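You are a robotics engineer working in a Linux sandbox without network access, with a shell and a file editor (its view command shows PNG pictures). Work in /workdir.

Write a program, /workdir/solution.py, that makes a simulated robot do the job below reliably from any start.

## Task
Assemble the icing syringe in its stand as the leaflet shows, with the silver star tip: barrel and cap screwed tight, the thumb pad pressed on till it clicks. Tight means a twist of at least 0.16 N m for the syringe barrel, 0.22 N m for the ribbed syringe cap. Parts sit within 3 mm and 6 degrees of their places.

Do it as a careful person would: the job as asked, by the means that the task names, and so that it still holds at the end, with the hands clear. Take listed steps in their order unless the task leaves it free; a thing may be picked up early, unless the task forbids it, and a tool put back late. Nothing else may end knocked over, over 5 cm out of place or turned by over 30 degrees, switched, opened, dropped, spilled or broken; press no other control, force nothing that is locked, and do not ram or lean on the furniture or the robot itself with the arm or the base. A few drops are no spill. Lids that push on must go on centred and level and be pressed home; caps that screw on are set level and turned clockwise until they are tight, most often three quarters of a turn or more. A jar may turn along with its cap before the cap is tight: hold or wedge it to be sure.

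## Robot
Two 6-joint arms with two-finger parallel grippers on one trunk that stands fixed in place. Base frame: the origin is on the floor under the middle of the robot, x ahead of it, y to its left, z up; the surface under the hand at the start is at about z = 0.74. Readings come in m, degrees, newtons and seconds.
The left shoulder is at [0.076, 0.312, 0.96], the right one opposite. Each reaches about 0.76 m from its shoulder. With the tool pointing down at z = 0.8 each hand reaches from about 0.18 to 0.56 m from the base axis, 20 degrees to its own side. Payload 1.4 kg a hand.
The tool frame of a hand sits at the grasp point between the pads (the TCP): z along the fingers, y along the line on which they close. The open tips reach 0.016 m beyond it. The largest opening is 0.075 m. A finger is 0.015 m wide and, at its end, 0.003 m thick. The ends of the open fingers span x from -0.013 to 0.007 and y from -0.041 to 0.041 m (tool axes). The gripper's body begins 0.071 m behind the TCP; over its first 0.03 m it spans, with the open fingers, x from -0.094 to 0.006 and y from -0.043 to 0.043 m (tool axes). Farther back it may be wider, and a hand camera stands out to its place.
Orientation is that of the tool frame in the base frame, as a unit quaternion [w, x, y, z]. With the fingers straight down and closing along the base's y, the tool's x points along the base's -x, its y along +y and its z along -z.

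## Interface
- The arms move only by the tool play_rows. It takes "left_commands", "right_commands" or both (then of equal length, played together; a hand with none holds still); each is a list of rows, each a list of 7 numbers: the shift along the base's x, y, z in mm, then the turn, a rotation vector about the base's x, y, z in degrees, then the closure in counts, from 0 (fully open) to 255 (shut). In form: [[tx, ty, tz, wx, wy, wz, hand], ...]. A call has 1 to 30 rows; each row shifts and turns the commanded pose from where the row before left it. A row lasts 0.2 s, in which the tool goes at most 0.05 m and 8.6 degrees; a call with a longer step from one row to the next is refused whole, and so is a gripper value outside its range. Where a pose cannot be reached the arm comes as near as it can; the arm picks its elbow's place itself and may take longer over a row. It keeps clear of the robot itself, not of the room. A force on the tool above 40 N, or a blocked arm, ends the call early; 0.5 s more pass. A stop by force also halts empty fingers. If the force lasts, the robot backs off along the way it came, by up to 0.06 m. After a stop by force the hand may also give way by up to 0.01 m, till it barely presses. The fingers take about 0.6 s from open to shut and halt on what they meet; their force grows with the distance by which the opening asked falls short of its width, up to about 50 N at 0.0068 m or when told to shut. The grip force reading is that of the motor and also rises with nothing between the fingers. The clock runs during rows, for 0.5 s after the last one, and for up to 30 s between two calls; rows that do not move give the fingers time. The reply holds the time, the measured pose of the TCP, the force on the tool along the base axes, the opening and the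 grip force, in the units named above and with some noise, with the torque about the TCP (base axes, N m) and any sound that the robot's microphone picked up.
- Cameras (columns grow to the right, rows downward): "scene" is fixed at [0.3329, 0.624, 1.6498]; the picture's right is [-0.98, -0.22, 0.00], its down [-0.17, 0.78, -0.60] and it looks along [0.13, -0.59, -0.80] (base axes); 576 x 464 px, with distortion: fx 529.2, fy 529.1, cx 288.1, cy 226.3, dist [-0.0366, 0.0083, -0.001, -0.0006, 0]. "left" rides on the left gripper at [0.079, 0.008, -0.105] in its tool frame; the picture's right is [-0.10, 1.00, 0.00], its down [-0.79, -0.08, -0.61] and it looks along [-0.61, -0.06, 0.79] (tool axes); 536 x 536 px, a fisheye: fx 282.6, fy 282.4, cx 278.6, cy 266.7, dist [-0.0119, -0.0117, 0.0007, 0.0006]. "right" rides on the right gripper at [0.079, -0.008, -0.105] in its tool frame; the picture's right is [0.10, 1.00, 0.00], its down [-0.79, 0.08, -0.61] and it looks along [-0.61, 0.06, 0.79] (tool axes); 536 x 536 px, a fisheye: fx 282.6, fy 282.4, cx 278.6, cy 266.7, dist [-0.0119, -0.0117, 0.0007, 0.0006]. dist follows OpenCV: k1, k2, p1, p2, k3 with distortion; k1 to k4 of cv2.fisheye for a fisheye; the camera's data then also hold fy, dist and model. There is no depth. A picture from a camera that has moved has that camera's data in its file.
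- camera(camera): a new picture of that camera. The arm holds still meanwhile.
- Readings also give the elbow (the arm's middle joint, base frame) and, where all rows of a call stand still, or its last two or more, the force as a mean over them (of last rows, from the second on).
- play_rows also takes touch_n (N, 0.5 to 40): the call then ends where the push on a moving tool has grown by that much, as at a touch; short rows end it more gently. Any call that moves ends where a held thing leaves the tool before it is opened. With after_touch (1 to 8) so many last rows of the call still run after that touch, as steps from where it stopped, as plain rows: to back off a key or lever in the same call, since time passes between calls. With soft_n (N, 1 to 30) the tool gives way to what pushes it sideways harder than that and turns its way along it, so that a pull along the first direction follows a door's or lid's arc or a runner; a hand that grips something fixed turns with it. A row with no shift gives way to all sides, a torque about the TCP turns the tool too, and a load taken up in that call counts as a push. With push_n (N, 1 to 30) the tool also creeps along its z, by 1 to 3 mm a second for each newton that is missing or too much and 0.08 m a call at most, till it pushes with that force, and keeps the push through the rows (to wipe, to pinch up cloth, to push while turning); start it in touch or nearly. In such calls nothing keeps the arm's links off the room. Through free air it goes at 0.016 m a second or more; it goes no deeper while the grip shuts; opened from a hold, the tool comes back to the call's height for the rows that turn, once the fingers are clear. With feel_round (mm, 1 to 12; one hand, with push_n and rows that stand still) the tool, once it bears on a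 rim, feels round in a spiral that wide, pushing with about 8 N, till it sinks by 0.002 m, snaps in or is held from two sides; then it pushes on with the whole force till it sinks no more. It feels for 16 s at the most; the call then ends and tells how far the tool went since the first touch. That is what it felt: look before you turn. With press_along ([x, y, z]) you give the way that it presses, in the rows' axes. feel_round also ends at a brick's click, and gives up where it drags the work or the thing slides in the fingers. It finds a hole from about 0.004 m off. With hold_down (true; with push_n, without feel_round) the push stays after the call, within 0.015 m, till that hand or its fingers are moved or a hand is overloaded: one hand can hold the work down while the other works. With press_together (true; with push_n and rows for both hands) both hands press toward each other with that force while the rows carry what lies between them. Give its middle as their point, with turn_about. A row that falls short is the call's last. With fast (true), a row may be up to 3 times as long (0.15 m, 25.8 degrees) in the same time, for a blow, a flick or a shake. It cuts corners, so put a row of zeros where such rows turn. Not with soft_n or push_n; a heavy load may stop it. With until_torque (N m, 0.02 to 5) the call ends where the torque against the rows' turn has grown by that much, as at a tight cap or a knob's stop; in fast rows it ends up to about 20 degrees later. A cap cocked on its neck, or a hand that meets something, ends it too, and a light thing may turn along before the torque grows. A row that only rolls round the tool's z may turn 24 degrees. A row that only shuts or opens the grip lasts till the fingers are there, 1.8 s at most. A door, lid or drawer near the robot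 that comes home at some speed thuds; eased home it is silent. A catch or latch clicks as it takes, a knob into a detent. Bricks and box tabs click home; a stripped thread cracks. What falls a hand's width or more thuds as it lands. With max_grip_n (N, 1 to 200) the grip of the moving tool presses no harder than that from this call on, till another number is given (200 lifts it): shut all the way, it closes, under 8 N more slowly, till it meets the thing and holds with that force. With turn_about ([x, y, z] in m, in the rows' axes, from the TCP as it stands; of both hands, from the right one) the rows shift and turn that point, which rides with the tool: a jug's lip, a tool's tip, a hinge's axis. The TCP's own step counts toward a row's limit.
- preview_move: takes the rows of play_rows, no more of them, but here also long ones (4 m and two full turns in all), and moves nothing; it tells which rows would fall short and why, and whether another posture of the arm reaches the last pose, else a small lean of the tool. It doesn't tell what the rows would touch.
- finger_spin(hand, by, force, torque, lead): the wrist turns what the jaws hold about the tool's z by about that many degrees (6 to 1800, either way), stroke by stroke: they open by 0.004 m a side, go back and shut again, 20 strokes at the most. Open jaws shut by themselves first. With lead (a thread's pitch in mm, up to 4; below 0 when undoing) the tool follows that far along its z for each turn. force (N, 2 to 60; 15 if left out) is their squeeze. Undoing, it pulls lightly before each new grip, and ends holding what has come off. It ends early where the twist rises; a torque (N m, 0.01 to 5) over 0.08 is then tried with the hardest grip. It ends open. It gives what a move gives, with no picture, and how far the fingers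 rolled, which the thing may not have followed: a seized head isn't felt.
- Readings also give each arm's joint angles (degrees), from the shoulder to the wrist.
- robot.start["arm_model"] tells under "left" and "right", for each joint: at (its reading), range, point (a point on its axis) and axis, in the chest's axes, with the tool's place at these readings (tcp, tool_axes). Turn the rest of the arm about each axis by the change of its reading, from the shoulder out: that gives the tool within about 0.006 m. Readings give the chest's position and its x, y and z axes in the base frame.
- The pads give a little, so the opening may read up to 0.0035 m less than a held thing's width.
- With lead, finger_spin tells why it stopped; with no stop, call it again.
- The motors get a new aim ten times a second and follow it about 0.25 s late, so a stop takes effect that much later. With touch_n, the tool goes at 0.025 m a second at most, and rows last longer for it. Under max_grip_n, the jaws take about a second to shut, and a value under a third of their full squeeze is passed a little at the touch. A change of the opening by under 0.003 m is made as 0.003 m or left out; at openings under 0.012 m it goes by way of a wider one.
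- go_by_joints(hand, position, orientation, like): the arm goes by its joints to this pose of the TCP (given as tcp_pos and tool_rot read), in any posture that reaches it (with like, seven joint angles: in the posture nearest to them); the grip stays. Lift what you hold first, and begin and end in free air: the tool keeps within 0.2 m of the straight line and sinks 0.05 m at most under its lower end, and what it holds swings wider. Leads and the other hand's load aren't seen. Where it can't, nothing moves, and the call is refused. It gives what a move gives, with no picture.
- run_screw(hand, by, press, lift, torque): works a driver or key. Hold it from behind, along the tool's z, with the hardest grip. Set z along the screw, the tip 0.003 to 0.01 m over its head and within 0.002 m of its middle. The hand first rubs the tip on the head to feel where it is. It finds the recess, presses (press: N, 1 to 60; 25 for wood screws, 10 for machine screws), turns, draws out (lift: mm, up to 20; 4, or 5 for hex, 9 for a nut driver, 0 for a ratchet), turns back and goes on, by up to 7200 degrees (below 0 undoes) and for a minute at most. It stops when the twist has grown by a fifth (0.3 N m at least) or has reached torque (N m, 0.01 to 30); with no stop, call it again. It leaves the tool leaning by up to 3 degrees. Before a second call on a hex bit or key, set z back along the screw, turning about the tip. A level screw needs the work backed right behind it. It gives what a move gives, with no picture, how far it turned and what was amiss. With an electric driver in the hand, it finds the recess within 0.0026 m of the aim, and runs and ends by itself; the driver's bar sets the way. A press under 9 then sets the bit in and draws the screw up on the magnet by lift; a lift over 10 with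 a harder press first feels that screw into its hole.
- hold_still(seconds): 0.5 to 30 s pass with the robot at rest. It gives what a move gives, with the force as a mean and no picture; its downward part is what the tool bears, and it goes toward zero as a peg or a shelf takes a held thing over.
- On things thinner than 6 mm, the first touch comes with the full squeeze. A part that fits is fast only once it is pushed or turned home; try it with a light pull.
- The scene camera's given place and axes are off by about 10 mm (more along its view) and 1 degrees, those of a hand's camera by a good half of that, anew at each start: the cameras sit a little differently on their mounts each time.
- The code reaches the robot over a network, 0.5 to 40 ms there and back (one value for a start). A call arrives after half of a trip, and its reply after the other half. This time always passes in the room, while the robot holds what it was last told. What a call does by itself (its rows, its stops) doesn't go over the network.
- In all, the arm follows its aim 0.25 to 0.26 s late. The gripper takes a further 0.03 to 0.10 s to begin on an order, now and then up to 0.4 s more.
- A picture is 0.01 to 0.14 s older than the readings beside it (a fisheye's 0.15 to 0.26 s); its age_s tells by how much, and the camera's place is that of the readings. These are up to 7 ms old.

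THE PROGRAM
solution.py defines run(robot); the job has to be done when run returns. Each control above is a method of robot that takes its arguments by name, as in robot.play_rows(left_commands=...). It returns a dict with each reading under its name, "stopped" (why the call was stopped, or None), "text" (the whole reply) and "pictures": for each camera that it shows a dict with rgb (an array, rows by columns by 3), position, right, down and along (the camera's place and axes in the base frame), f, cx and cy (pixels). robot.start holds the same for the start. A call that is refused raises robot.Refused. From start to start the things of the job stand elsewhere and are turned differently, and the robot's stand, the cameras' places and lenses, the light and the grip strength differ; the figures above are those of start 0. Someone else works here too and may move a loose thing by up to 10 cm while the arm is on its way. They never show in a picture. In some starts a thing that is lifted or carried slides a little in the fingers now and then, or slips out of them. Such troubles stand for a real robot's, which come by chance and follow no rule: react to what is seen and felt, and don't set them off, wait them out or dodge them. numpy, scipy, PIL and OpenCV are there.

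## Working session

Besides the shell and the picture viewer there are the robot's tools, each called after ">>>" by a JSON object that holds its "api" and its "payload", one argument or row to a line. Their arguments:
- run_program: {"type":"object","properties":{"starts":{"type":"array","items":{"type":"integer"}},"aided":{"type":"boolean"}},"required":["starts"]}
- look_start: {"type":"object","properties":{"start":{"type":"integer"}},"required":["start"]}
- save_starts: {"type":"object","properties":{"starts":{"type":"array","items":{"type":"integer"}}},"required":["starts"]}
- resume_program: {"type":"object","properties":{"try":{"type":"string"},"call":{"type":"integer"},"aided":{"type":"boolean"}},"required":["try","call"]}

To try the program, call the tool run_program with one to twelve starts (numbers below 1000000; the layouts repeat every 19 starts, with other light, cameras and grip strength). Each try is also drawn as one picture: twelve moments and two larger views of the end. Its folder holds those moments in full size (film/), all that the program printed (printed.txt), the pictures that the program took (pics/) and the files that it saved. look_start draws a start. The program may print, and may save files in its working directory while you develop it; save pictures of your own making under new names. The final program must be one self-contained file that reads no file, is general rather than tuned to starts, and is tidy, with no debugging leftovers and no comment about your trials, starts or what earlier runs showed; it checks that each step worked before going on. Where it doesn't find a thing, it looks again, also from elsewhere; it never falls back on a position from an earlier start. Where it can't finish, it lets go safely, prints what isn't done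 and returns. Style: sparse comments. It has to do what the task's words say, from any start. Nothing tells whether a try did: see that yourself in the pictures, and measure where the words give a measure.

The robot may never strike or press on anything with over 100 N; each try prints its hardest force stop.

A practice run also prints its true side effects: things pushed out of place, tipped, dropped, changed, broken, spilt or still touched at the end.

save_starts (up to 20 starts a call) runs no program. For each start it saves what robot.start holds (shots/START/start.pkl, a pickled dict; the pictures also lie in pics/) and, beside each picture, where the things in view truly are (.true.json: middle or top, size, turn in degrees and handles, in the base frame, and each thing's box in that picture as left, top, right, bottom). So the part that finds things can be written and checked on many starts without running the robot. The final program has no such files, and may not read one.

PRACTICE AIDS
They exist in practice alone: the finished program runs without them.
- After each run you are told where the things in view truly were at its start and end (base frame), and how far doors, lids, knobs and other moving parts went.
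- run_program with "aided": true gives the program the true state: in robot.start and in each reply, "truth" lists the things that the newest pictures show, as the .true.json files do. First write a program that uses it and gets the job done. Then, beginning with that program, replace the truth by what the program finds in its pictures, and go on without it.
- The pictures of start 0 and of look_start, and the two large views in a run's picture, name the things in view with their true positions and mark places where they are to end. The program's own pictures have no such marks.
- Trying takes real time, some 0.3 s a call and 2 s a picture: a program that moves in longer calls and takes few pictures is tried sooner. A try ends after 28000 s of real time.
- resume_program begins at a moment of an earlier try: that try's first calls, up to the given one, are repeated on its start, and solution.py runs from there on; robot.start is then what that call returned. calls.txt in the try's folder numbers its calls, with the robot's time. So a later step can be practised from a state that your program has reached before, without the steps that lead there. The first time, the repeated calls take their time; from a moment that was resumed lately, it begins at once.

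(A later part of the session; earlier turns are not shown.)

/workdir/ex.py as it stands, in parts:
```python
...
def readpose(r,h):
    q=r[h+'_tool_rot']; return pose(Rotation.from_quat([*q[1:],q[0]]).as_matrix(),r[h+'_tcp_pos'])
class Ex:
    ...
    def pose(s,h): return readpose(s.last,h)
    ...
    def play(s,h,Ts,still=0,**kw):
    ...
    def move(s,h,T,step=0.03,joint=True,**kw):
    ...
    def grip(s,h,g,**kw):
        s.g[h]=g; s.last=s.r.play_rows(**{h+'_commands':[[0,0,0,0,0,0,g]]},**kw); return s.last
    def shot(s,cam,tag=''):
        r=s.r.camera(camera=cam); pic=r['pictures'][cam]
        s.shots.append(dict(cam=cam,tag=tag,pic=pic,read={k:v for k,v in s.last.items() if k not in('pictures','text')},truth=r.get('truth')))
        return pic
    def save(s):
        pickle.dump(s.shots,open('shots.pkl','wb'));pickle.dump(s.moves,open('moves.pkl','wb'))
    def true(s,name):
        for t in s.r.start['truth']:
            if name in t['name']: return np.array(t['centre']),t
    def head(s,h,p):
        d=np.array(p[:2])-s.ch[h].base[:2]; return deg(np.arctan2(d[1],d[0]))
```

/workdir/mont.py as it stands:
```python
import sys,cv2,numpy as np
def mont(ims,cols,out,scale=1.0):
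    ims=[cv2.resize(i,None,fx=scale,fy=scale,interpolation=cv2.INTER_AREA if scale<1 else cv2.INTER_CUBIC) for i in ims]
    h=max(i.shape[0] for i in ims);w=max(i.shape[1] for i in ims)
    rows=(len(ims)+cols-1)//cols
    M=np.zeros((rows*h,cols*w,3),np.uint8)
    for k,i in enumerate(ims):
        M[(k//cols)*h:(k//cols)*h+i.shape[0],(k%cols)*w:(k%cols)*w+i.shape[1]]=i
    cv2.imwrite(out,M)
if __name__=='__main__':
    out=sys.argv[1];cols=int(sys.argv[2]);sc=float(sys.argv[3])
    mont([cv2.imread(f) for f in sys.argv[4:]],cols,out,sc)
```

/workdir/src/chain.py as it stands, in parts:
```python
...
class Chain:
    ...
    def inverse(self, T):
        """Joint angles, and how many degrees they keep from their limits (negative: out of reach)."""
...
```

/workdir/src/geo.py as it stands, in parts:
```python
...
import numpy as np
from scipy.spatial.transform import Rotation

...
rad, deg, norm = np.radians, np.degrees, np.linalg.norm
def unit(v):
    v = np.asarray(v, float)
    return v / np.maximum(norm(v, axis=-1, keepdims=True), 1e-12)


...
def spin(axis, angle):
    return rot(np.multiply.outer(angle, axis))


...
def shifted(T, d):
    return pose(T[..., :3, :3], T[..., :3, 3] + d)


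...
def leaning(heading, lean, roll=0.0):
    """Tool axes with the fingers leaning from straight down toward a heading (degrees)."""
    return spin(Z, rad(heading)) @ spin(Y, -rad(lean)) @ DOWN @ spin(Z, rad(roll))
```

View /workdir/v/a.png

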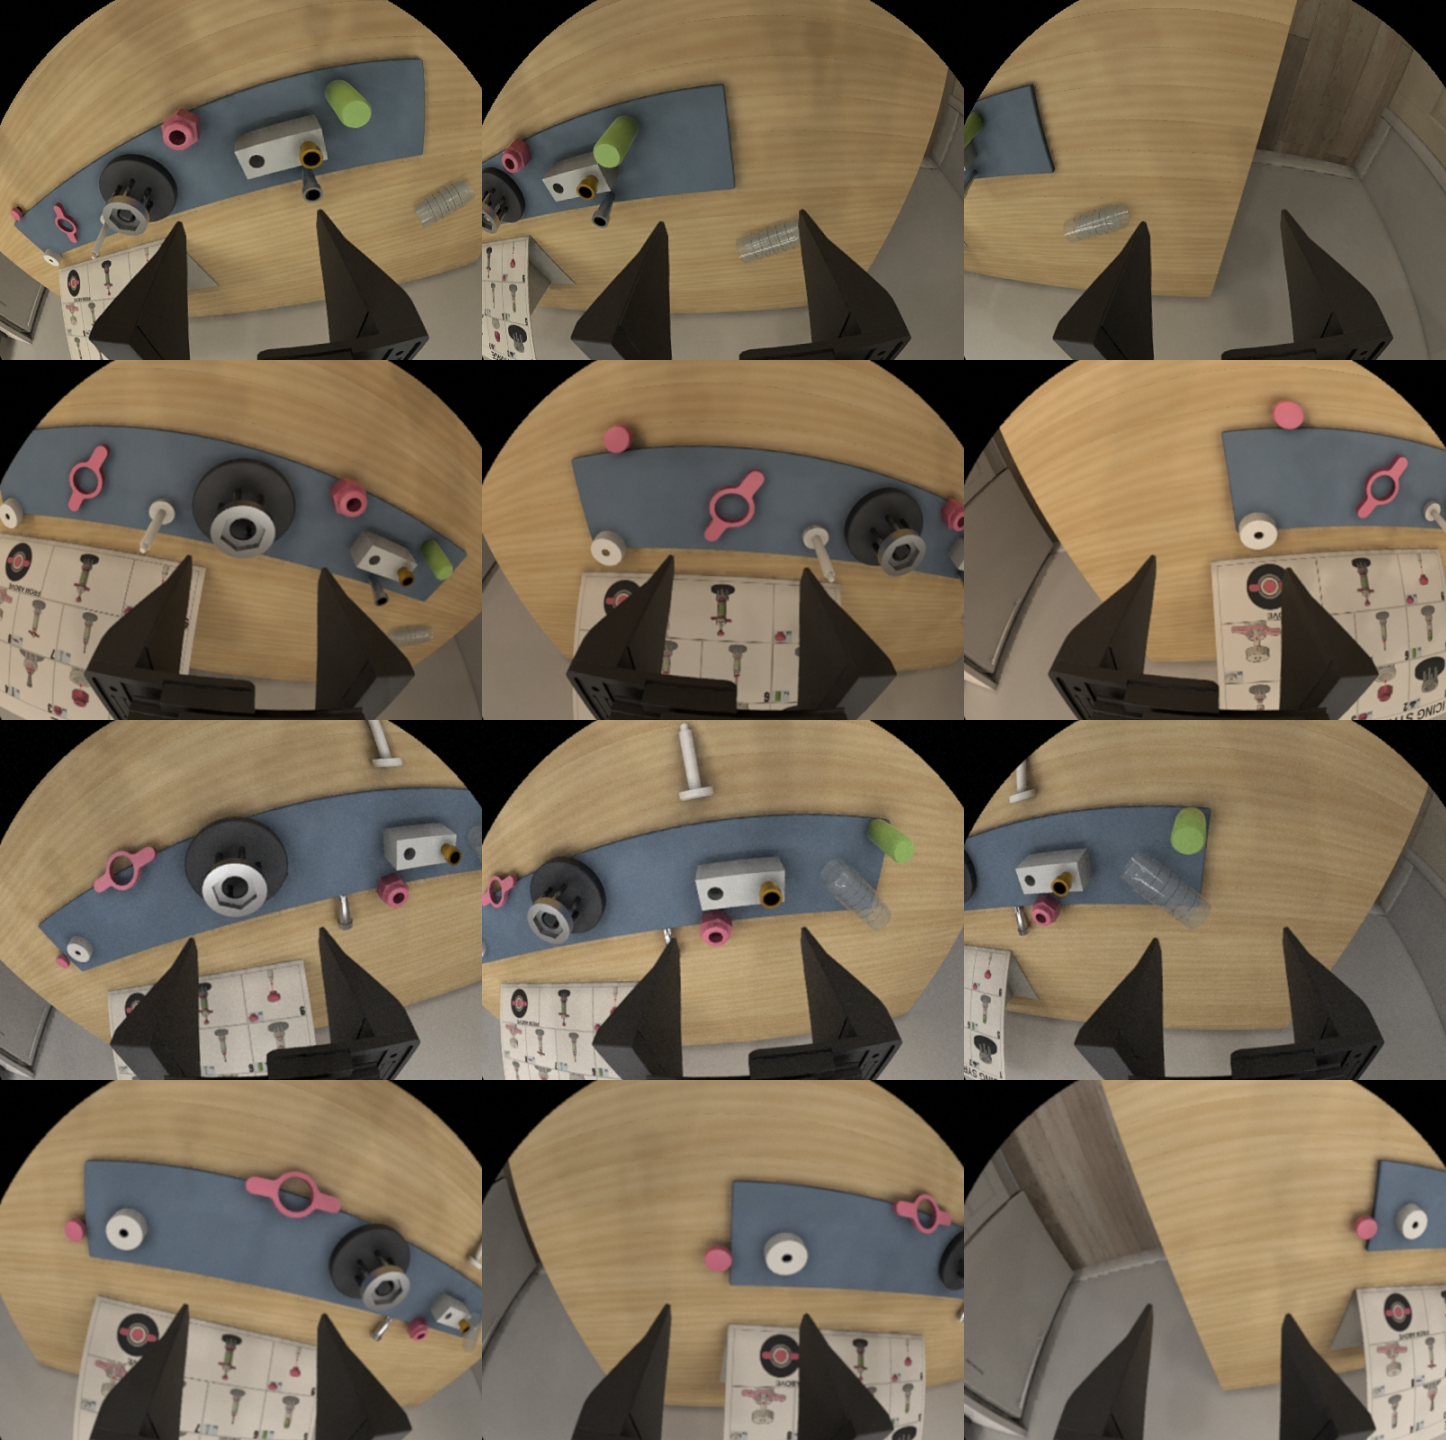

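```bash
cd /workdir; cat > solution.py <<'E'
import sys
sys.path.insert(0,'/workdir')
from ex import *
CAM=np.array([0.079,0,-0.105])
def run(robot):
    e=Ex(robot)
    first=abs(robot.start['left_tcp_pos'][0]-0.2481)<0.001
    if first:
        e.move('left',pose(leaning(0,0),[0.33,0.13,0.84]))
        e.move('right',pose(leaning(90,85),[0.33,-0.04,0.93]),still=1)
        for roll in (0,90,45,-45,-90):
            e.move('left',pose(leaning(-30,0,roll+0)@spin(Z,rad(-30 if abs(roll)<50 else 0)),[0.33,0.13,0.84]),still=1); e.shot('right','hand')
        e.move('right',pose(leaning(0,0),[0.3,-0.3,0.93]))
        for h in('left','right'):
            e.move(h,pose(leaning(0,-15),[0.27,0.3 if h=='left' else -0.3,0.80]))
            for g in (0,50,100,150,200,250):
                e.grip(h,g);e.play(h,[],still=1);e.shot(h,'gap')
            e.grip(h,0)
    else:
        for h,names in (('left',('nose','star','roll','barrel','stand')),('right',('plunger','winged','cap','thumb'))):
            for n in names:
                c,t=e.true(n)
                done=0
                for lean,dist,el,daz in ((62,0.075,35,0),(62,0.09,40,50),(62,0.09,40,-50),(35,0.10,70,0)):
                    if n in('stand','barrel'): dist+=0.035
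                    az=e.head(h,c)+daz
                    cp=c+dist*np.array([-np.cos(rad(el))*np.cos(rad(az)),-np.cos(rad(el))*np.sin(rad(az)),np.sin(rad(el))])
                    R=leaning(az,lean);T=pose(R,cp-R@CAM)
                    if T[2,3]<0.845: T=shifted(T,[0,0,0.845-T[2,3]])
                    if h=='right' and T[0,3]>0.64: continue
                    if e.ch[h].inverse(T)[1]<2 or e.ch[h].inverse(shifted(T,[0,0,0.07]))[1]<1: continue
                    e.move(h,shifted(T,[0,0,0.07]));e.move(h,T,still=1);e.shot(h,n);e.move(h,shifted(T,[0,0,0.07]))
            e.move(h,pose(leaning(0,0),[0.27,0.42 if h=='left' else -0.42,0.97]))
    e.save()
E
```

```text
(no output)
```

>>> {"api": "run_program", "payload": {
  "starts": [0,9,13],
  "aided": true
}}

```text
start 0: the program ran to its end; ended at 60 s after 54 calls; force stops 0; side effects: none; picture: runs/006_start0/film.png
truly, at the start (base frame, m): syringe stand middle [0.522, 0.05, 0.782], turned -90.0 degrees; six-sided syringe nose middle [0.465, 0.177, 0.765], turned 93.0 degrees; collared star tip middle [0.477, 0.259, 0.776], turned -77.0 degrees; chilled buttercream roll middle [0.458, 0.329, 0.781], turned 102.0 degrees; syringe plunger middle [0.573, -0.052, 0.792], turned 80.0 degrees; winged finger grip middle [0.579, -0.148, 0.754], turned -88.0 degrees; syringe barrel middle [0.555, 0.341, 0.772], turned 132.0 degrees; ribbed syringe cap middle [0.494, -0.171, 0.758], turned -167.0 degrees; thumb pad middle [0.632, -0.308, 0.75], turned 34.0 degrees; collared plain tip middle [0.522, 0.287, 0.781], turned -90.0 degrees
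truly, at the end (base frame, m): syringe stand middle [0.522, 0.05, 0.782], turned -90.0 degrees; six-sided syringe nose middle [0.465, 0.177, 0.765], turned 93.0 degrees; collared star tip middle [0.477, 0.259, 0.776], turned -77.0 degrees; chilled buttercream roll middle [0.458, 0.329, 0.781], turned 102.0 degrees; syringe plunger middle [0.573, -0.052, 0.792], turned 80.0 degrees; winged finger grip middle [0.579, -0.148, 0.754], turned -88.0 degrees; syringe barrel middle [0.555, 0.341, 0.772], turned 132.0 degrees; ribbed syringe cap middle [0.494, -0.171, 0.758], turned -167.0 degrees; thumb pad middle [0.632, -0.308, 0.75], turned 34.0 degrees; collared plain tip middle [0.522, 0.287, 0.781], turned -90.0 degrees; syringe parts board middle [0.522, 0.05, 0.763], turned -90.0 degrees

start 9: the program ran to its end; ended at 224 s after 134 calls; force stops 0; side effects: none; picture: runs/006_start9/film.png
truly, at the start (base frame, m): syringe stand middle [0.533, 0.055, 0.782], turned -15.0 degrees; six-sided syringe nose middle [0.386, 0.197, 0.761], turned 3.0 degrees; collared star tip middle [0.421, 0.306, 0.776], turned -140.0 degrees; chilled buttercream roll middle [0.552, 0.464, 0.771], turned 88.0 degrees; syringe plunger middle [0.472, -0.065, 0.792], turned -90.0 degrees; winged finger grip middle [0.415, -0.206, 0.754], turned -63.0 degrees; syringe barrel middle [0.553, 0.392, 0.77], turned -1.0 degrees; ribbed syringe cap middle [0.551, -0.293, 0.756], turned -79.0 degrees; thumb pad middle [0.411, -0.099, 0.76], turned -68.0 degrees; collared plain tip middle [0.472, 0.287, 0.781], turned -90.0 degrees
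truly, at the end (base frame, m): syringe stand middle [0.533, 0.055, 0.782], turned -15.0 degrees; six-sided syringe nose middle [0.386, 0.197, 0.761], turned 3.0 degrees; collared star tip middle [0.421, 0.306, 0.776], turned -140.0 degrees; chilled buttercream roll middle [0.552, 0.464, 0.771], turned 88.0 degrees; syringe plunger middle [0.472, -0.065, 0.792], turned -90.0 degrees; winged finger grip middle [0.415, -0.206, 0.754], turned -63.0 degrees; syringe barrel middle [0.553, 0.392, 0.77], turned -1.0 degrees; ribbed syringe cap middle [0.551, -0.293, 0.756], turned -79.0 degrees; thumb pad middle [0.411, -0.099, 0.76], turned -68.0 degrees; collared plain tip middle [0.472, 0.287, 0.781], turned -90.0 degrees

start 13: the program ran to its end; ended at 197 s after 122 calls; force stops 0; side effects: none; picture: runs/006_start13/film.png
truly, at the start (base frame, m): syringe stand middle [0.502, 0.077, 0.782], turned 85.0 degrees; six-sided syringe nose middle [0.591, 0.27, 0.765], turned -168.0 degrees; collared star tip middle [0.619, 0.197, 0.749], turned -128.0 degrees; chilled buttercream roll middle [0.466, 0.479, 0.781], turned -60.0 degrees; syringe plunger middle [0.379, 0.275, 0.751], turned 79.0 degrees; winged finger grip middle [0.45, -0.058, 0.754], turned -86.0 degrees; syringe barrel middle [0.55, 0.456, 0.772], turned 139.0 degrees; ribbed syringe cap middle [0.534, -0.236, 0.758], turned -22.0 degrees; thumb pad middle [0.545, -0.314, 0.751], turned -28.0 degrees; collared plain tip middle [0.522, 0.337, 0.781], turned -90.0 degrees; syringe parts board middle [0.522, 0.1, 0.763], turned -90.0 degrees
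truly, at the end (base frame, m): syringe stand middle [0.502, 0.077, 0.782], turned 85.0 degrees; six-sided syringe nose middle [0.591, 0.27, 0.765], turned -168.0 degrees; collared star tip middle [0.619, 0.197, 0.749], turned -128.0 degrees; chilled buttercream roll middle [0.466, 0.479, 0.781], turned -60.0 degrees; syringe plunger middle [0.379, 0.275, 0.751], turned 79.0 degrees; winged finger grip middle [0.45, -0.058, 0.754], turned -86.0 degrees; syringe barrel middle [0.55, 0.456, 0.772], turned 139.0 degrees; ribbed syringe cap middle [0.534, -0.236, 0.758], turned -22.0 degrees; thumb pad middle [0.545, -0.314, 0.751], turned -28.0 degrees; collared plain tip middle [0.522, 0.337, 0.781], turned -90.0 degrees
```

```bash
cd /workdir; cat runs/006*/log.txt; cat > src/lens.py <<'E'
from geo import *


class Lens:
    def __init__(self, pic):
        self.f = np.array([pic['f'], pic['fy']])
        self.c = np.array([pic['cx'], pic['cy']])
        self.k = np.r_[np.asarray(pic['dist'])[3::-1], 1]

    def project(self, P):
        r = np.maximum(norm(P[..., :2], axis=-1), 1e-9)
        t = np.minimum(np.arctan2(r, P[..., 2]), 1.5)
        return self.c + self.f * P[..., :2] * (t * np.polyval(self.k, t * t) / r)[..., None]

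    def rays(self, uv):
        m = (np.asarray(uv, float) - self.c) / self.f
        d = np.maximum(norm(m, axis=-1), 1e-9)
        t = d
        for _ in range(6):
            t = d / np.polyval(self.k, t * t)
        return np.concatenate([m * (np.sin(t) / d)[..., None], np.cos(t)[..., None]], -1)


def camera_pose(pic):
    R = np.array([pic['right'], pic['down'], pic['along']]).T
    return pose(Rotation.from_matrix(R).as_matrix(), pic['position'])
E
cat > dv.py <<'E'
from ex import *
from lens import *
from mont import mont
def load(r): return pickle.load(open(f'/workdir/runs/{r}/shots.pkl','rb'))
def rectify(pic,target,half,size=400,T=None,up=Z):
    "pinhole view toward target; half = half width (m) at target"
    T=camera_pose(pic) if T is None else T
    d=target-T[:3,3];D=norm(d);z=d/D;x=unit(np.cross(z,up));y=np.cross(z,x)
    g=(np.arange(size)-size/2+.5)/(size/2)*half/D
    P=z+g[None,:,None]*x+g[:,None,None]*y
    uv=Lens(pic).project(P@T[:3,:3]).astype(np.float32)
    return cv2.remap(pic['rgb'][...,::-1].copy(),uv[...,0],uv[...,1],cv2.INTER_CUBIC)
def tr(s,name):
    for t in s['truth']:
        if name in t['name']: return t
E
python - <<'E'
from dv import *
S=load('006_start0')
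mont([cv2.rotate(s['pic']['rgb'][:330,70:470,::-1].copy(),cv2.ROTATE_180) for s in S if s['tag']=='hand'],3,'v/a.png',1.3)
ims=[]
for r in ('006_start9','006_start13'):
  for s in load(r):
    t=tr(s,s['tag'])
    if t is None: continue
    im=rectify(s['pic'],np.array(t['centre']),max(t['size'])*0.62+0.006,300)
    ims.append((r,s['tag'],im))
print([(r[-2:],t) for r,t,_ in ims])
mont([i for r,t,i in ims if r=='006_start9'],6,'v/b.png')
mont([i for r,t,i in ims if r!='006_start9'],6,'v/c.png')
E
```

```text
[('t9', 'nose'), ('t9', 'nose'), ('t9', 'nose'), ('t9', 'nose'), ('t9', 'star'), ('t9', 'star'), ('t9', 'star'), ('t9', 'star'), ('t9', 'roll'), ('t9', 'roll'), ('t9', 'roll'), ('t9', 'barrel'), ('t9', 'barrel'), ('t9', 'barrel'), ('t9', 'barrel'), ('t9', 'stand'), ('t9', 'stand'), ('t9', 'stand'), ('t9', 'plunger'), ('t9', 'plunger'), ('t9', 'plunger'), ('t9', 'plunger'), ('t9', 'winged'), ('t9', 'winged'), ('t9', 'winged'), ('t9', 'winged'), ('t9', 'cap'), ('t9', 'cap'), ('t9', 'cap'), ('t9', 'thumb'), ('t9', 'thumb'), ('t9', 'thumb'), ('t9', 'thumb'), ('13', 'nose'), ('13', 'nose'), ('13', 'nose'), ('13', 'star'), ('13', 'star'), ('13', 'star'), ('13', 'roll'), ('13', 'roll'), ('13', 'roll'), ('13', 'roll'), ('13', 'barrel'), ('13', 'barrel'), ('13', 'barrel'), ('13', 'barrel'), ('13', 'stand'), ('13', 'stand'), ('13', 'stand'), ('13', 'stand'), ('13', 'winged'), ('13', 'winged'), ('13', 'winged'), ('13', 'winged'), ('13', 'cap'), ('13', 'cap'), ('13', 'cap'), ('13', 'cap'), ('13', 'thumb'), ('13', 'thumb'), ('13', 'thumb'), ('13', 'thumb')]cat: 'runs/006*/log.txt': No such file or directory
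```

View /workdir/v/a.png

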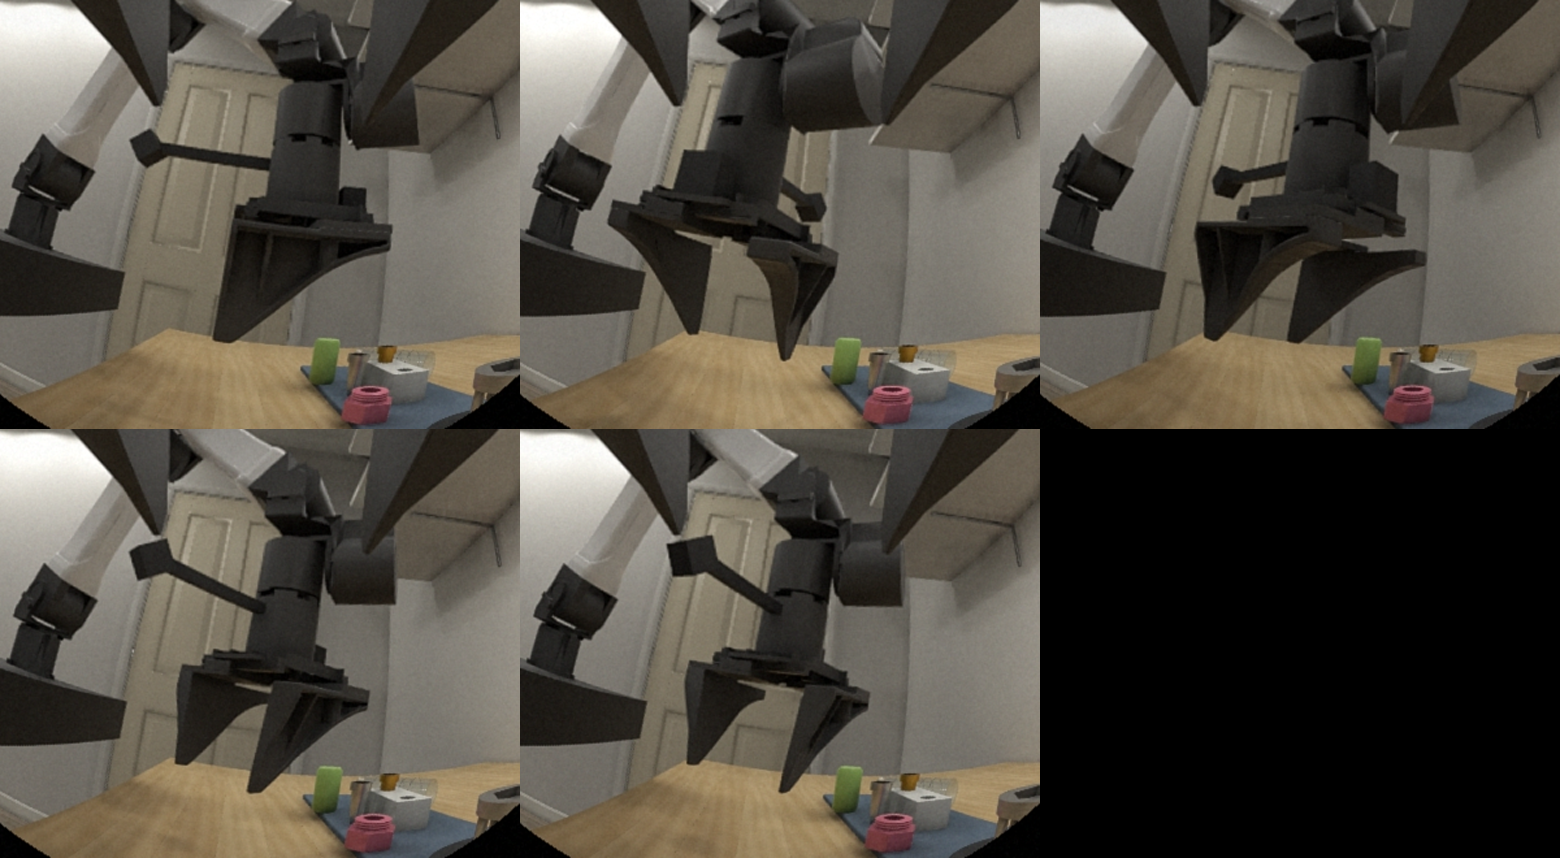

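View /workdir/v/b.png

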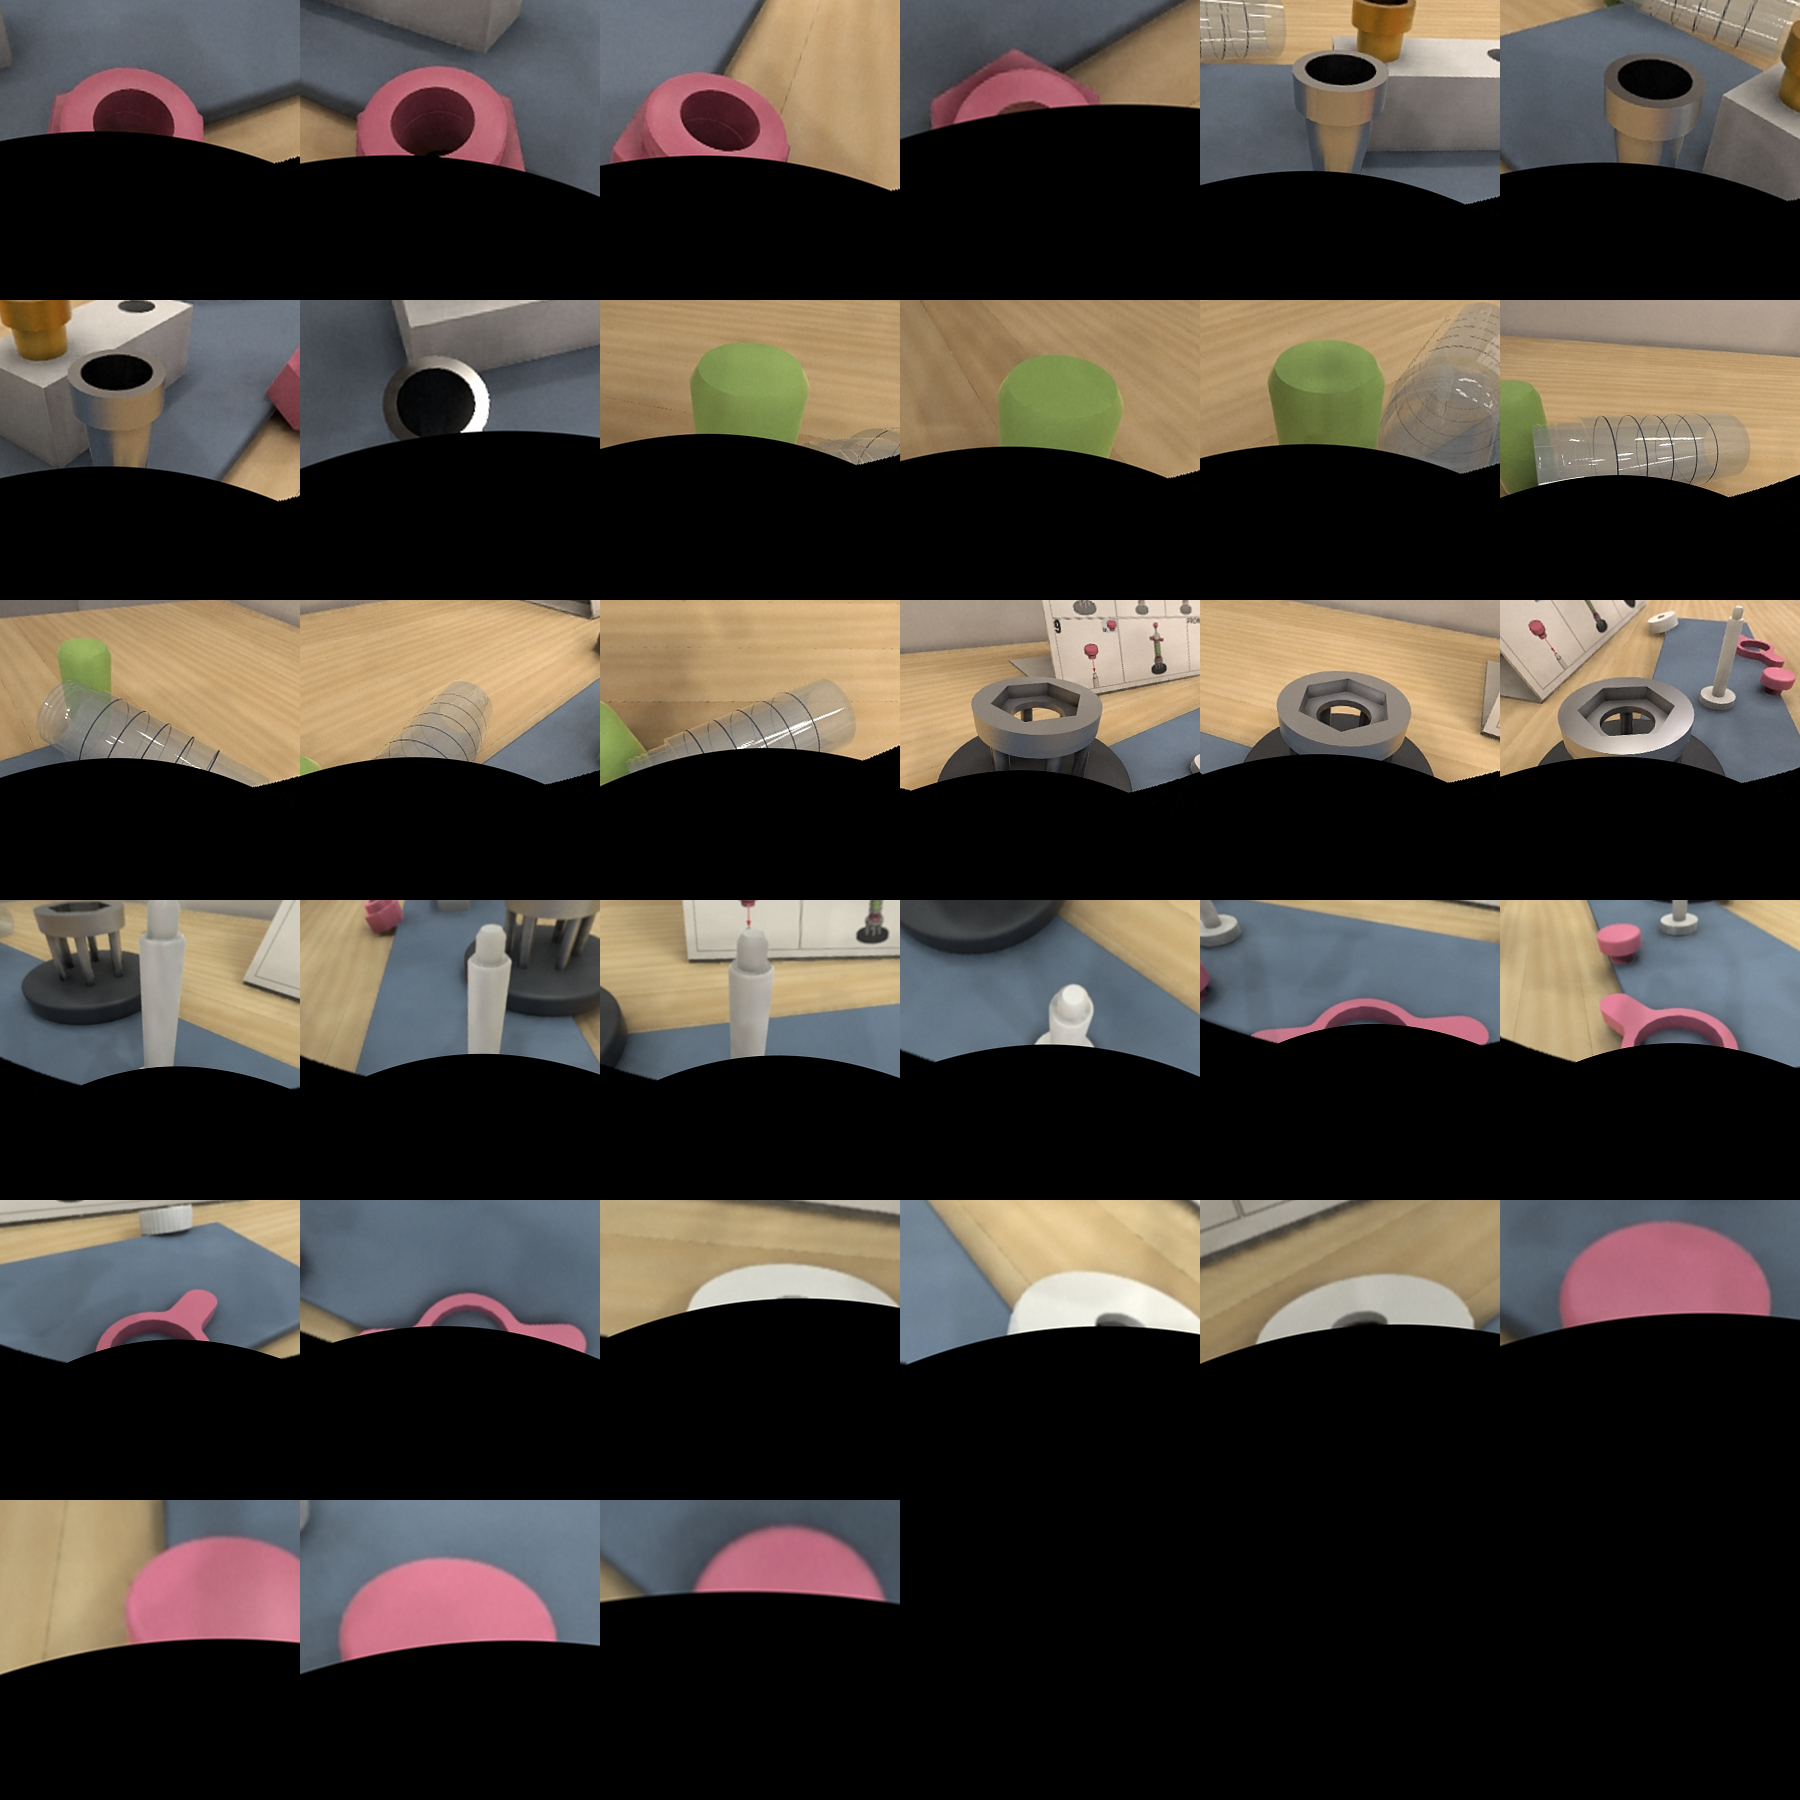

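```bash
cd /workdir; cat > src/shape.py <<'E'
from geo import *


class Shape:
    """A solid of turned and extruded pieces (given in mm): its edges, and a voxel grid for what it hides."""

    def __init__(self, turned=(), prisms=(), cuts=(), lines=(), step=1.5, voxel=0.5, clear=False):
        self.step, self.voxel, self.clear = step, voxel, clear
        self.creases, self.cones = [], []
        for profile, *at in turned:
            self._turn(np.array(profile, float), np.array([*(at[0] if at else (0, 0)), 0.0]))
        for outline, z0, z1 in prisms:
            self._extrude(np.array(outline, float), z0, z1, 1)
        for outline, z0, z1 in cuts:
            self._extrude(np.array(outline, float), z0, z1, -1)
        for r, z in lines:
            e = self._circle(r)
            self._add(r * e + z * Z, np.cross(Z, e), e, e, 2)
        self.P, self.tangent, self.n1, self.n2, self.kind, self.edge = map(np.concatenate, zip(*self.creases))
        self.cones = np.array(self.cones).reshape(-1, 8)
        self._fill(turned, prisms, cuts)
        self.P = self.P / 1000
        self.cones[:, :5] /= 1000

    def _circle(self, r):
        a = np.linspace(0, 2 * np.pi, max(12, int(2 * np.pi * r / self.step)), endpoint=False)
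        return np.stack([np.cos(a), np.sin(a), 0 * a], -1)

    def _add(self, P, tangent, n1, n2, kind):
        one = np.ones(len(P), int)
        self.creases.append([P, tangent + 0 * P, n1 + 0 * P, n2 + 0 * P, kind * one, len(self.creases) * one])

    def _turn(self, profile, at):
        d = np.roll(profile, -1, 0) - profile
        normals = unit(d[:, ::-1] * [1, -1])
        for i, (r, z) in enumerate(profile):
            a, b = normals[i - 1], normals[i]
            if r > 0:
                e = self._circle(r)
                self._add(at + r * e + z * Z, np.cross(Z, e), a[0] * e + a[1] * Z, b[0] * e + b[1] * Z,
                          int(a[0] * b[1] < a[1] * b[0]))
            n = int(norm(d[i]) / self.step) if b[0] > 0.2 else 0
            for t in (np.arange(n) + 0.5) / max(n, 1):
                self.cones.append([*at, *(profile[i] + t * d[i]), *b, len(self.creases) - 1])

    def _extrude(self, outline, z0, z1, side):
        d = np.roll(outline, -1, 0) - outline
        normals = side * unit(np.c_[d[:, 1], -d[:, 0], 0 * d[:, 0]])
        for i, corner in enumerate(outline):
            n = max(1, int(norm(d[i]) / self.step))
            P = np.c_[corner + np.outer((np.arange(n) + 0.5) / n, d[i]), np.zeros(n)]
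            self._add(P + z1 * Z, unit([*d[i], 0]), normals[i], Z, 0)
            self._add(P + z0 * Z, unit([*d[i], 0]), normals[i], -side * Z, int(side < 0))
            n = int((z1 - z0) / self.step)
            P = np.r_[corner, 0] + np.outer(z0 + (np.arange(n) + 0.5) / max(n, 1) * (z1 - z0), Z)
            self._add(P, Z, normals[i - 1], normals[i], int(side * np.cross(normals[i - 1], normals[i])[2] < 0))

    def _fill(self, turned, prisms, cuts):
        self.low = self.P.min(0) - 2 * self.voxel
        x, y, z = (np.arange(a, b, self.voxel) + self.voxel / 2 for a, b in zip(self.low, self.P.max(0) + 2 * self.voxel))
        grid = np.zeros((len(x), len(y), len(z)), bool)
        for profile, *at in turned:
            cx, cy = at[0] if at else (0, 0)
            r = np.round(np.hypot(x[:, None] - cx, y - cy) * 10).astype(int)
            section = np.zeros((r.max() + 1, 10 * int(z[-1] - z[0] + 2)), np.uint8)
            cv2.fillPoly(section, [np.int32(np.round((np.array(profile)[:, ::-1] - [z[0], 0]) * 10))], 1)
            grid |= (section[:, np.round((z - z[0]) * 10).astype(int)] > 0)[r]
        for pieces, value in ((prisms, True), (cuts, False)):
            for outline, z0, z1 in pieces:
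                plan = np.zeros(grid.shape[:2], np.uint8)
                corners = (np.array(outline)[:, ::-1] - [y[0], x[0]]) / self.voxel
                cv2.fillPoly(plan, [np.int32(np.round(corners * 16))], 1, shift=4)
                grid[(plan > 0)[..., None] & (z > z0) & (z < z1)] = value
        self.grid = ndimage.binary_erosion(grid)
        skin = (np.argwhere(grid & ~self.grid) + 0.5) * self.voxel + self.low
        self.skin = np.random.default_rng(0).permutation(skin)[:3000] / 1000
        self.box = np.array([self.P.min(0), self.P.max(0)]) / 1000

    def holds(self, P):
        i = np.clip(((P * 1000 - self.low) / self.voxel).astype(np.int32), 0, np.array(self.grid.shape) - 1)
        return self.grid[i[..., 0], i[..., 1], i[..., 2]]

    def hides(self, P, eye):
        """Which of the points this solid hides from the eye."""
        d = unit(eye - P) + 1e-12
        a, b = (self.box[:, None] - P) / d
        near = np.maximum(np.minimum(a, b).max(1), 0.002 * self.voxel)
        far = np.minimum(np.maximum(a, b).min(1), norm(eye - P, axis=1))
        hit = near < far
        t = near[hit, None] + (far - near)[hit, None] * np.linspace(0, 1, 40) ** 1.3
        hit[hit] = self.holds(P[hit, None] + t[..., None] * d[hit, None]).any(1)
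        return hit

    def contours(self, eye):
        """The edge points that the eye sees: place, tangent, outward side, kind (0 outline, 1 crease, 2 line), number."""
        to = unit(eye - self.P)
        f1, f2 = np.sum(to * self.n1, 1), np.sum(to * self.n2, 1)
        outline = (self.kind == 0) & (f1 * f2 < 0)
        crease = (np.minimum(f1, f2) > 0) & (np.sum(self.n1 * self.n2, 1) < 0.9)
        keep = outline | crease | ((self.kind == 2) & (f1 > 0.25))
        at, (r, z, nr, nz, number) = self.cones[:, :3], self.cones[:, 3:].T
        e = eye - at
        cos = (r * nr - nz * (e[:, 2] - z)) / (nr * np.maximum(np.hypot(e[:, 0], e[:, 1]), 1e-6))
        found = [(self.P[keep], self.tangent[keep], (self.n1 + self.n2)[keep],
                  np.where(self.kind == 2, 2, ~outline)[keep], self.edge[keep])]
        for side in (-1, 1):
            a = np.arctan2(e[:, 1], e[:, 0]) + side * np.arccos(np.clip(cos, -1, 1))
            out = np.stack([np.cos(a), np.sin(a), 0 * a], -1)
            cone = (at + r[:, None] * out + np.outer(z, Z), np.outer(nr, Z) - nz[:, None] * out,
                    nr[:, None] * out + np.outer(nz, Z), np.zeros(len(a), int), 1000 + number.astype(int))
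            found.append([v[abs(cos) < 1] for v in cone])
        found = [np.concatenate(v) for v in zip(*found)]
        seen = ~self.hides(found[0], eye) & ~self.holds(found[0] + unit(found[2]) * 0.002 * self.voxel)
        return [v[seen] for v in found]
E
sed -i 's/^from scipy.spatial.transform import Rotation/from scipy import ndimage\nfrom scipy.spatial.transform import Rotation/' src/geo.py
python - <<'E'
from dv import *
S=load('006_start0')
ims=[s['pic']['rgb'][200:470,40:500,::-1] for s in S if s['tag']=='gap']
print([ (s['cam'],s['read'][s['cam']+'_finger_gap']) for s in S if s['tag']=='gap'])
g=lambda i:np.uint8(255*(i/255.)**0.55)
ims=[cv2.resize(g(ims[k]),None,fx=2,fy=2,interpolation=cv2.INTER_CUBIC) for k in (0,2,4,6)]
for im in ims:
    for u in range(50,500,50): cv2.putText(im,str(u),((u-40)*2,10),0,0.35,(255,0,0));cv2.line(im,((u-40)*2,0),((u-40)*2,540),(255,0,0) ,1) if 0 else None
mont(ims,2,'v/a.png')
E
```

```text
[('left', 0.0749), ('left', 0.06), ('left', 0.0461), ('left', 0.031), ('left', 0.0161), ('left', 0.0019), ('right', 0.0749), ('right', 0.06), ('right', 0.0461), ('right', 0.031), ('right', 0.0161), ('right', 0.0019)]
```

View /workdir/v/a.png

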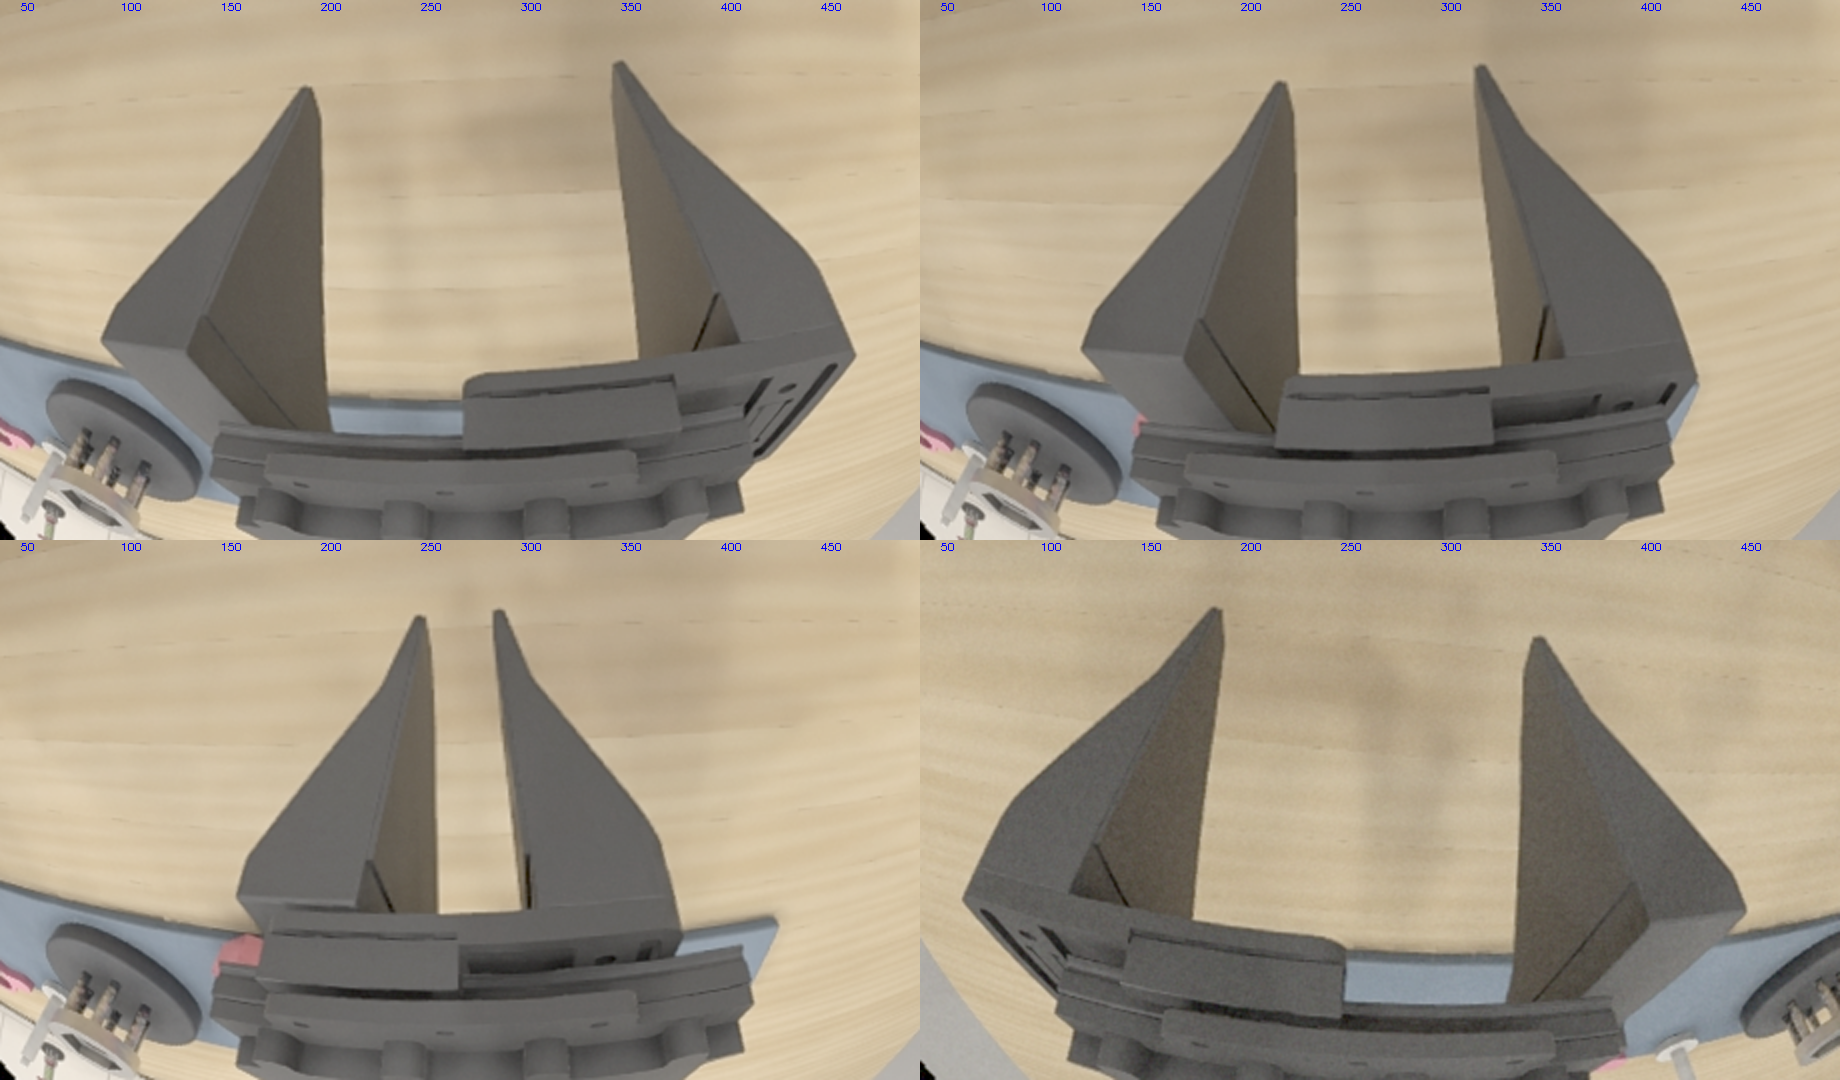

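```bash
cd /workdir; python - <<'E'
from dv import *
S=[s for s in load('006_start0') if s['tag']=='gap']
L=Lens(S[0]['pic'])
M=inv(readpose(S[0]['read'],'left'))@camera_pose(S[0]['pic']);print(M)
M2=inv(readpose(S[6]['read'],'right'))@camera_pose(S[6]['pic']);print(M2)
A={'tip':((306,87),(419,617)),'iknee':((321,118),(432,645)),'k1':((254,158),(383,687)),'k2':((117,302),(247,855)),'corner':((101,341),(236,895)),'if1':((203,315),(371,860)),'if2':((187,352),(357,905))}
B={'tip':((619,61),(499,610)),'iknee':((611,95),(494,640)),'k1':((670,124),(533,680)),'k2':((815,262),(660,842)),'k2a':((803,245),(650,818)),'corner':((856,355),(682,930)),'if1':((718,295),(527,855))}
for sg,D in((-1,A),(1,B)):
  for n,(a,b) in D.items():
    uv=np.array([a,(b[0],b[1]-540)])/2+[39.75,199.75]
    r=L.rays(uv)@M[:3,:3].T
    o=M[:3,3]-sg*np.outer([0.0749/2,0.0161/2],Y)
    Q=[np.eye(3)-np.outer(d,d) for d in r]
    P=np.linalg.solve(sum(Q),sum(q@x for q,x in zip(Q,o)))
    print(sg,n,P*1000,norm(Q[0]@(P-o[0]))*1000)
# side view: intersect with plane y=-0.0375..; picture 0 of 'hand'
H=[s for s in load('006_start0') if s['tag']=='hand'][0]
Tl=readpose(H['read'],'left');C=inv(Tl)@camera_pose(H['pic']);print(C)
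for n,(x,y),pl in [('tipfront',(214,338),-.0375),('tipback',(232,342),-.0375),('c1',(280,295),-.0375),('c2',(322,268),-.0375),('c3',(360,255),-.0375),('c4',(390,248),-.045),('top back',(391,226),-.045),('top front',(235,220),-.06),('cam',(146,148),0),('camL',(130,145),0),('camT',(152,129),0),('camB',(143,169),0),('rod',(268,164),0),('bodyL',(266,190),0),('bodyR',(340,190),0),('motorR',(418,140),-.03),('blk',(366,189),-0.02)]:
    u=470-(x+.5)/1.3-.5;v=330-(y+.5)/1.3-.5
    r=C[:3,:3]@L.rays([u,v]);t=(pl-C[1,3])/r[1];print(n,(C[:3,3]+t*r)*1000)
E
```

```text
[[-0.0967 -0.7877 -0.6085  0.0786]
 [ 0.9953 -0.0768 -0.0587  0.0072]
 [-0.0005 -0.6113  0.7914 -0.1048]
 [ 0.      0.      0.      1.    ]]
[[ 0.0975 -0.7873 -0.6089  0.0787]
 [ 0.9952  0.0764  0.0606 -0.0079]
 [-0.0012 -0.6119  0.7909 -0.1044]
 [ 0.      0.      0.      1.    ]]
-1 tip [ 7.76   -5.9889 12.0405] 0.14521995867132786
-1 iknee [-0.5359 -3.8129 10.6222] 0.42309731219183283
-1 k1 [  8.8053 -10.8915 -16.2661] 0.15173970456982588
-1 k2 [  7.4936 -29.986  -55.9393] 0.4105047770048469
-1 corner [  8.3315 -29.1818 -64.9299] 0.08791080296236507
-1 if1 [  9.821   -7.3697 -58.5525] 0.08940176582834054
-1 if2 [  8.494   -9.001  -65.4645] 0.27039356419242605
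1 tip [ 7.8254 -2.5354 11.8169] 0.045542537808455456
1 iknee [-0.8235 -4.438  10.9373] 0.47208460777309924
1 k1 [  6.357    3.535  -13.4951] 0.5466821418789409
1 k2 [  4.8668  20.7697 -54.1182] 1.292579814032262
1 k2a [  4.663   20.1921 -49.3872] 0.9383013532518323
1 corner [  5.9877  20.4951 -72.355 ] 0.2578526285289726
1 if1 [  8.4673  -0.396  -58.1487] 0.09858894342787854
[[ 0.9944  0.0904  0.0554 -0.0157]
 [ 0.0039 -0.554   0.8325 -0.2824]
 [ 0.1059 -0.8276 -0.5513 -0.0127]
 [ 0.      0.      0.      1.    ]]
tipfront [  1.0799 -37.5     18.9367]
tipback [-10.3669 -37.5     20.1537]
c1 [-37.0465 -37.5    -14.9441]
c2 [-62.9518 -37.5    -34.7561]
c3 [-88.6757 -37.5    -44.2993]
c4 [-107.6326  -45.      -48.0458]
top back [-108.445   -45.      -63.5594]
top front [ -3.9723 -60.     -58.6342]
cam [  81.9221    0.     -122.2014]
camL [  96.9546    0.     -122.8246]
camT [  80.7451    0.     -140.6974]
camB [  80.1989    0.     -103.0365]
rod [ -22.0042    0.     -120.6218]
bodyL [-22.3115   0.     -98.1647]
bodyR [ -82.2264    0.     -102.6568]
motorR [-142.0636  -30.     -137.7957]
blk [-98.2273 -20.     -98.0513]
```

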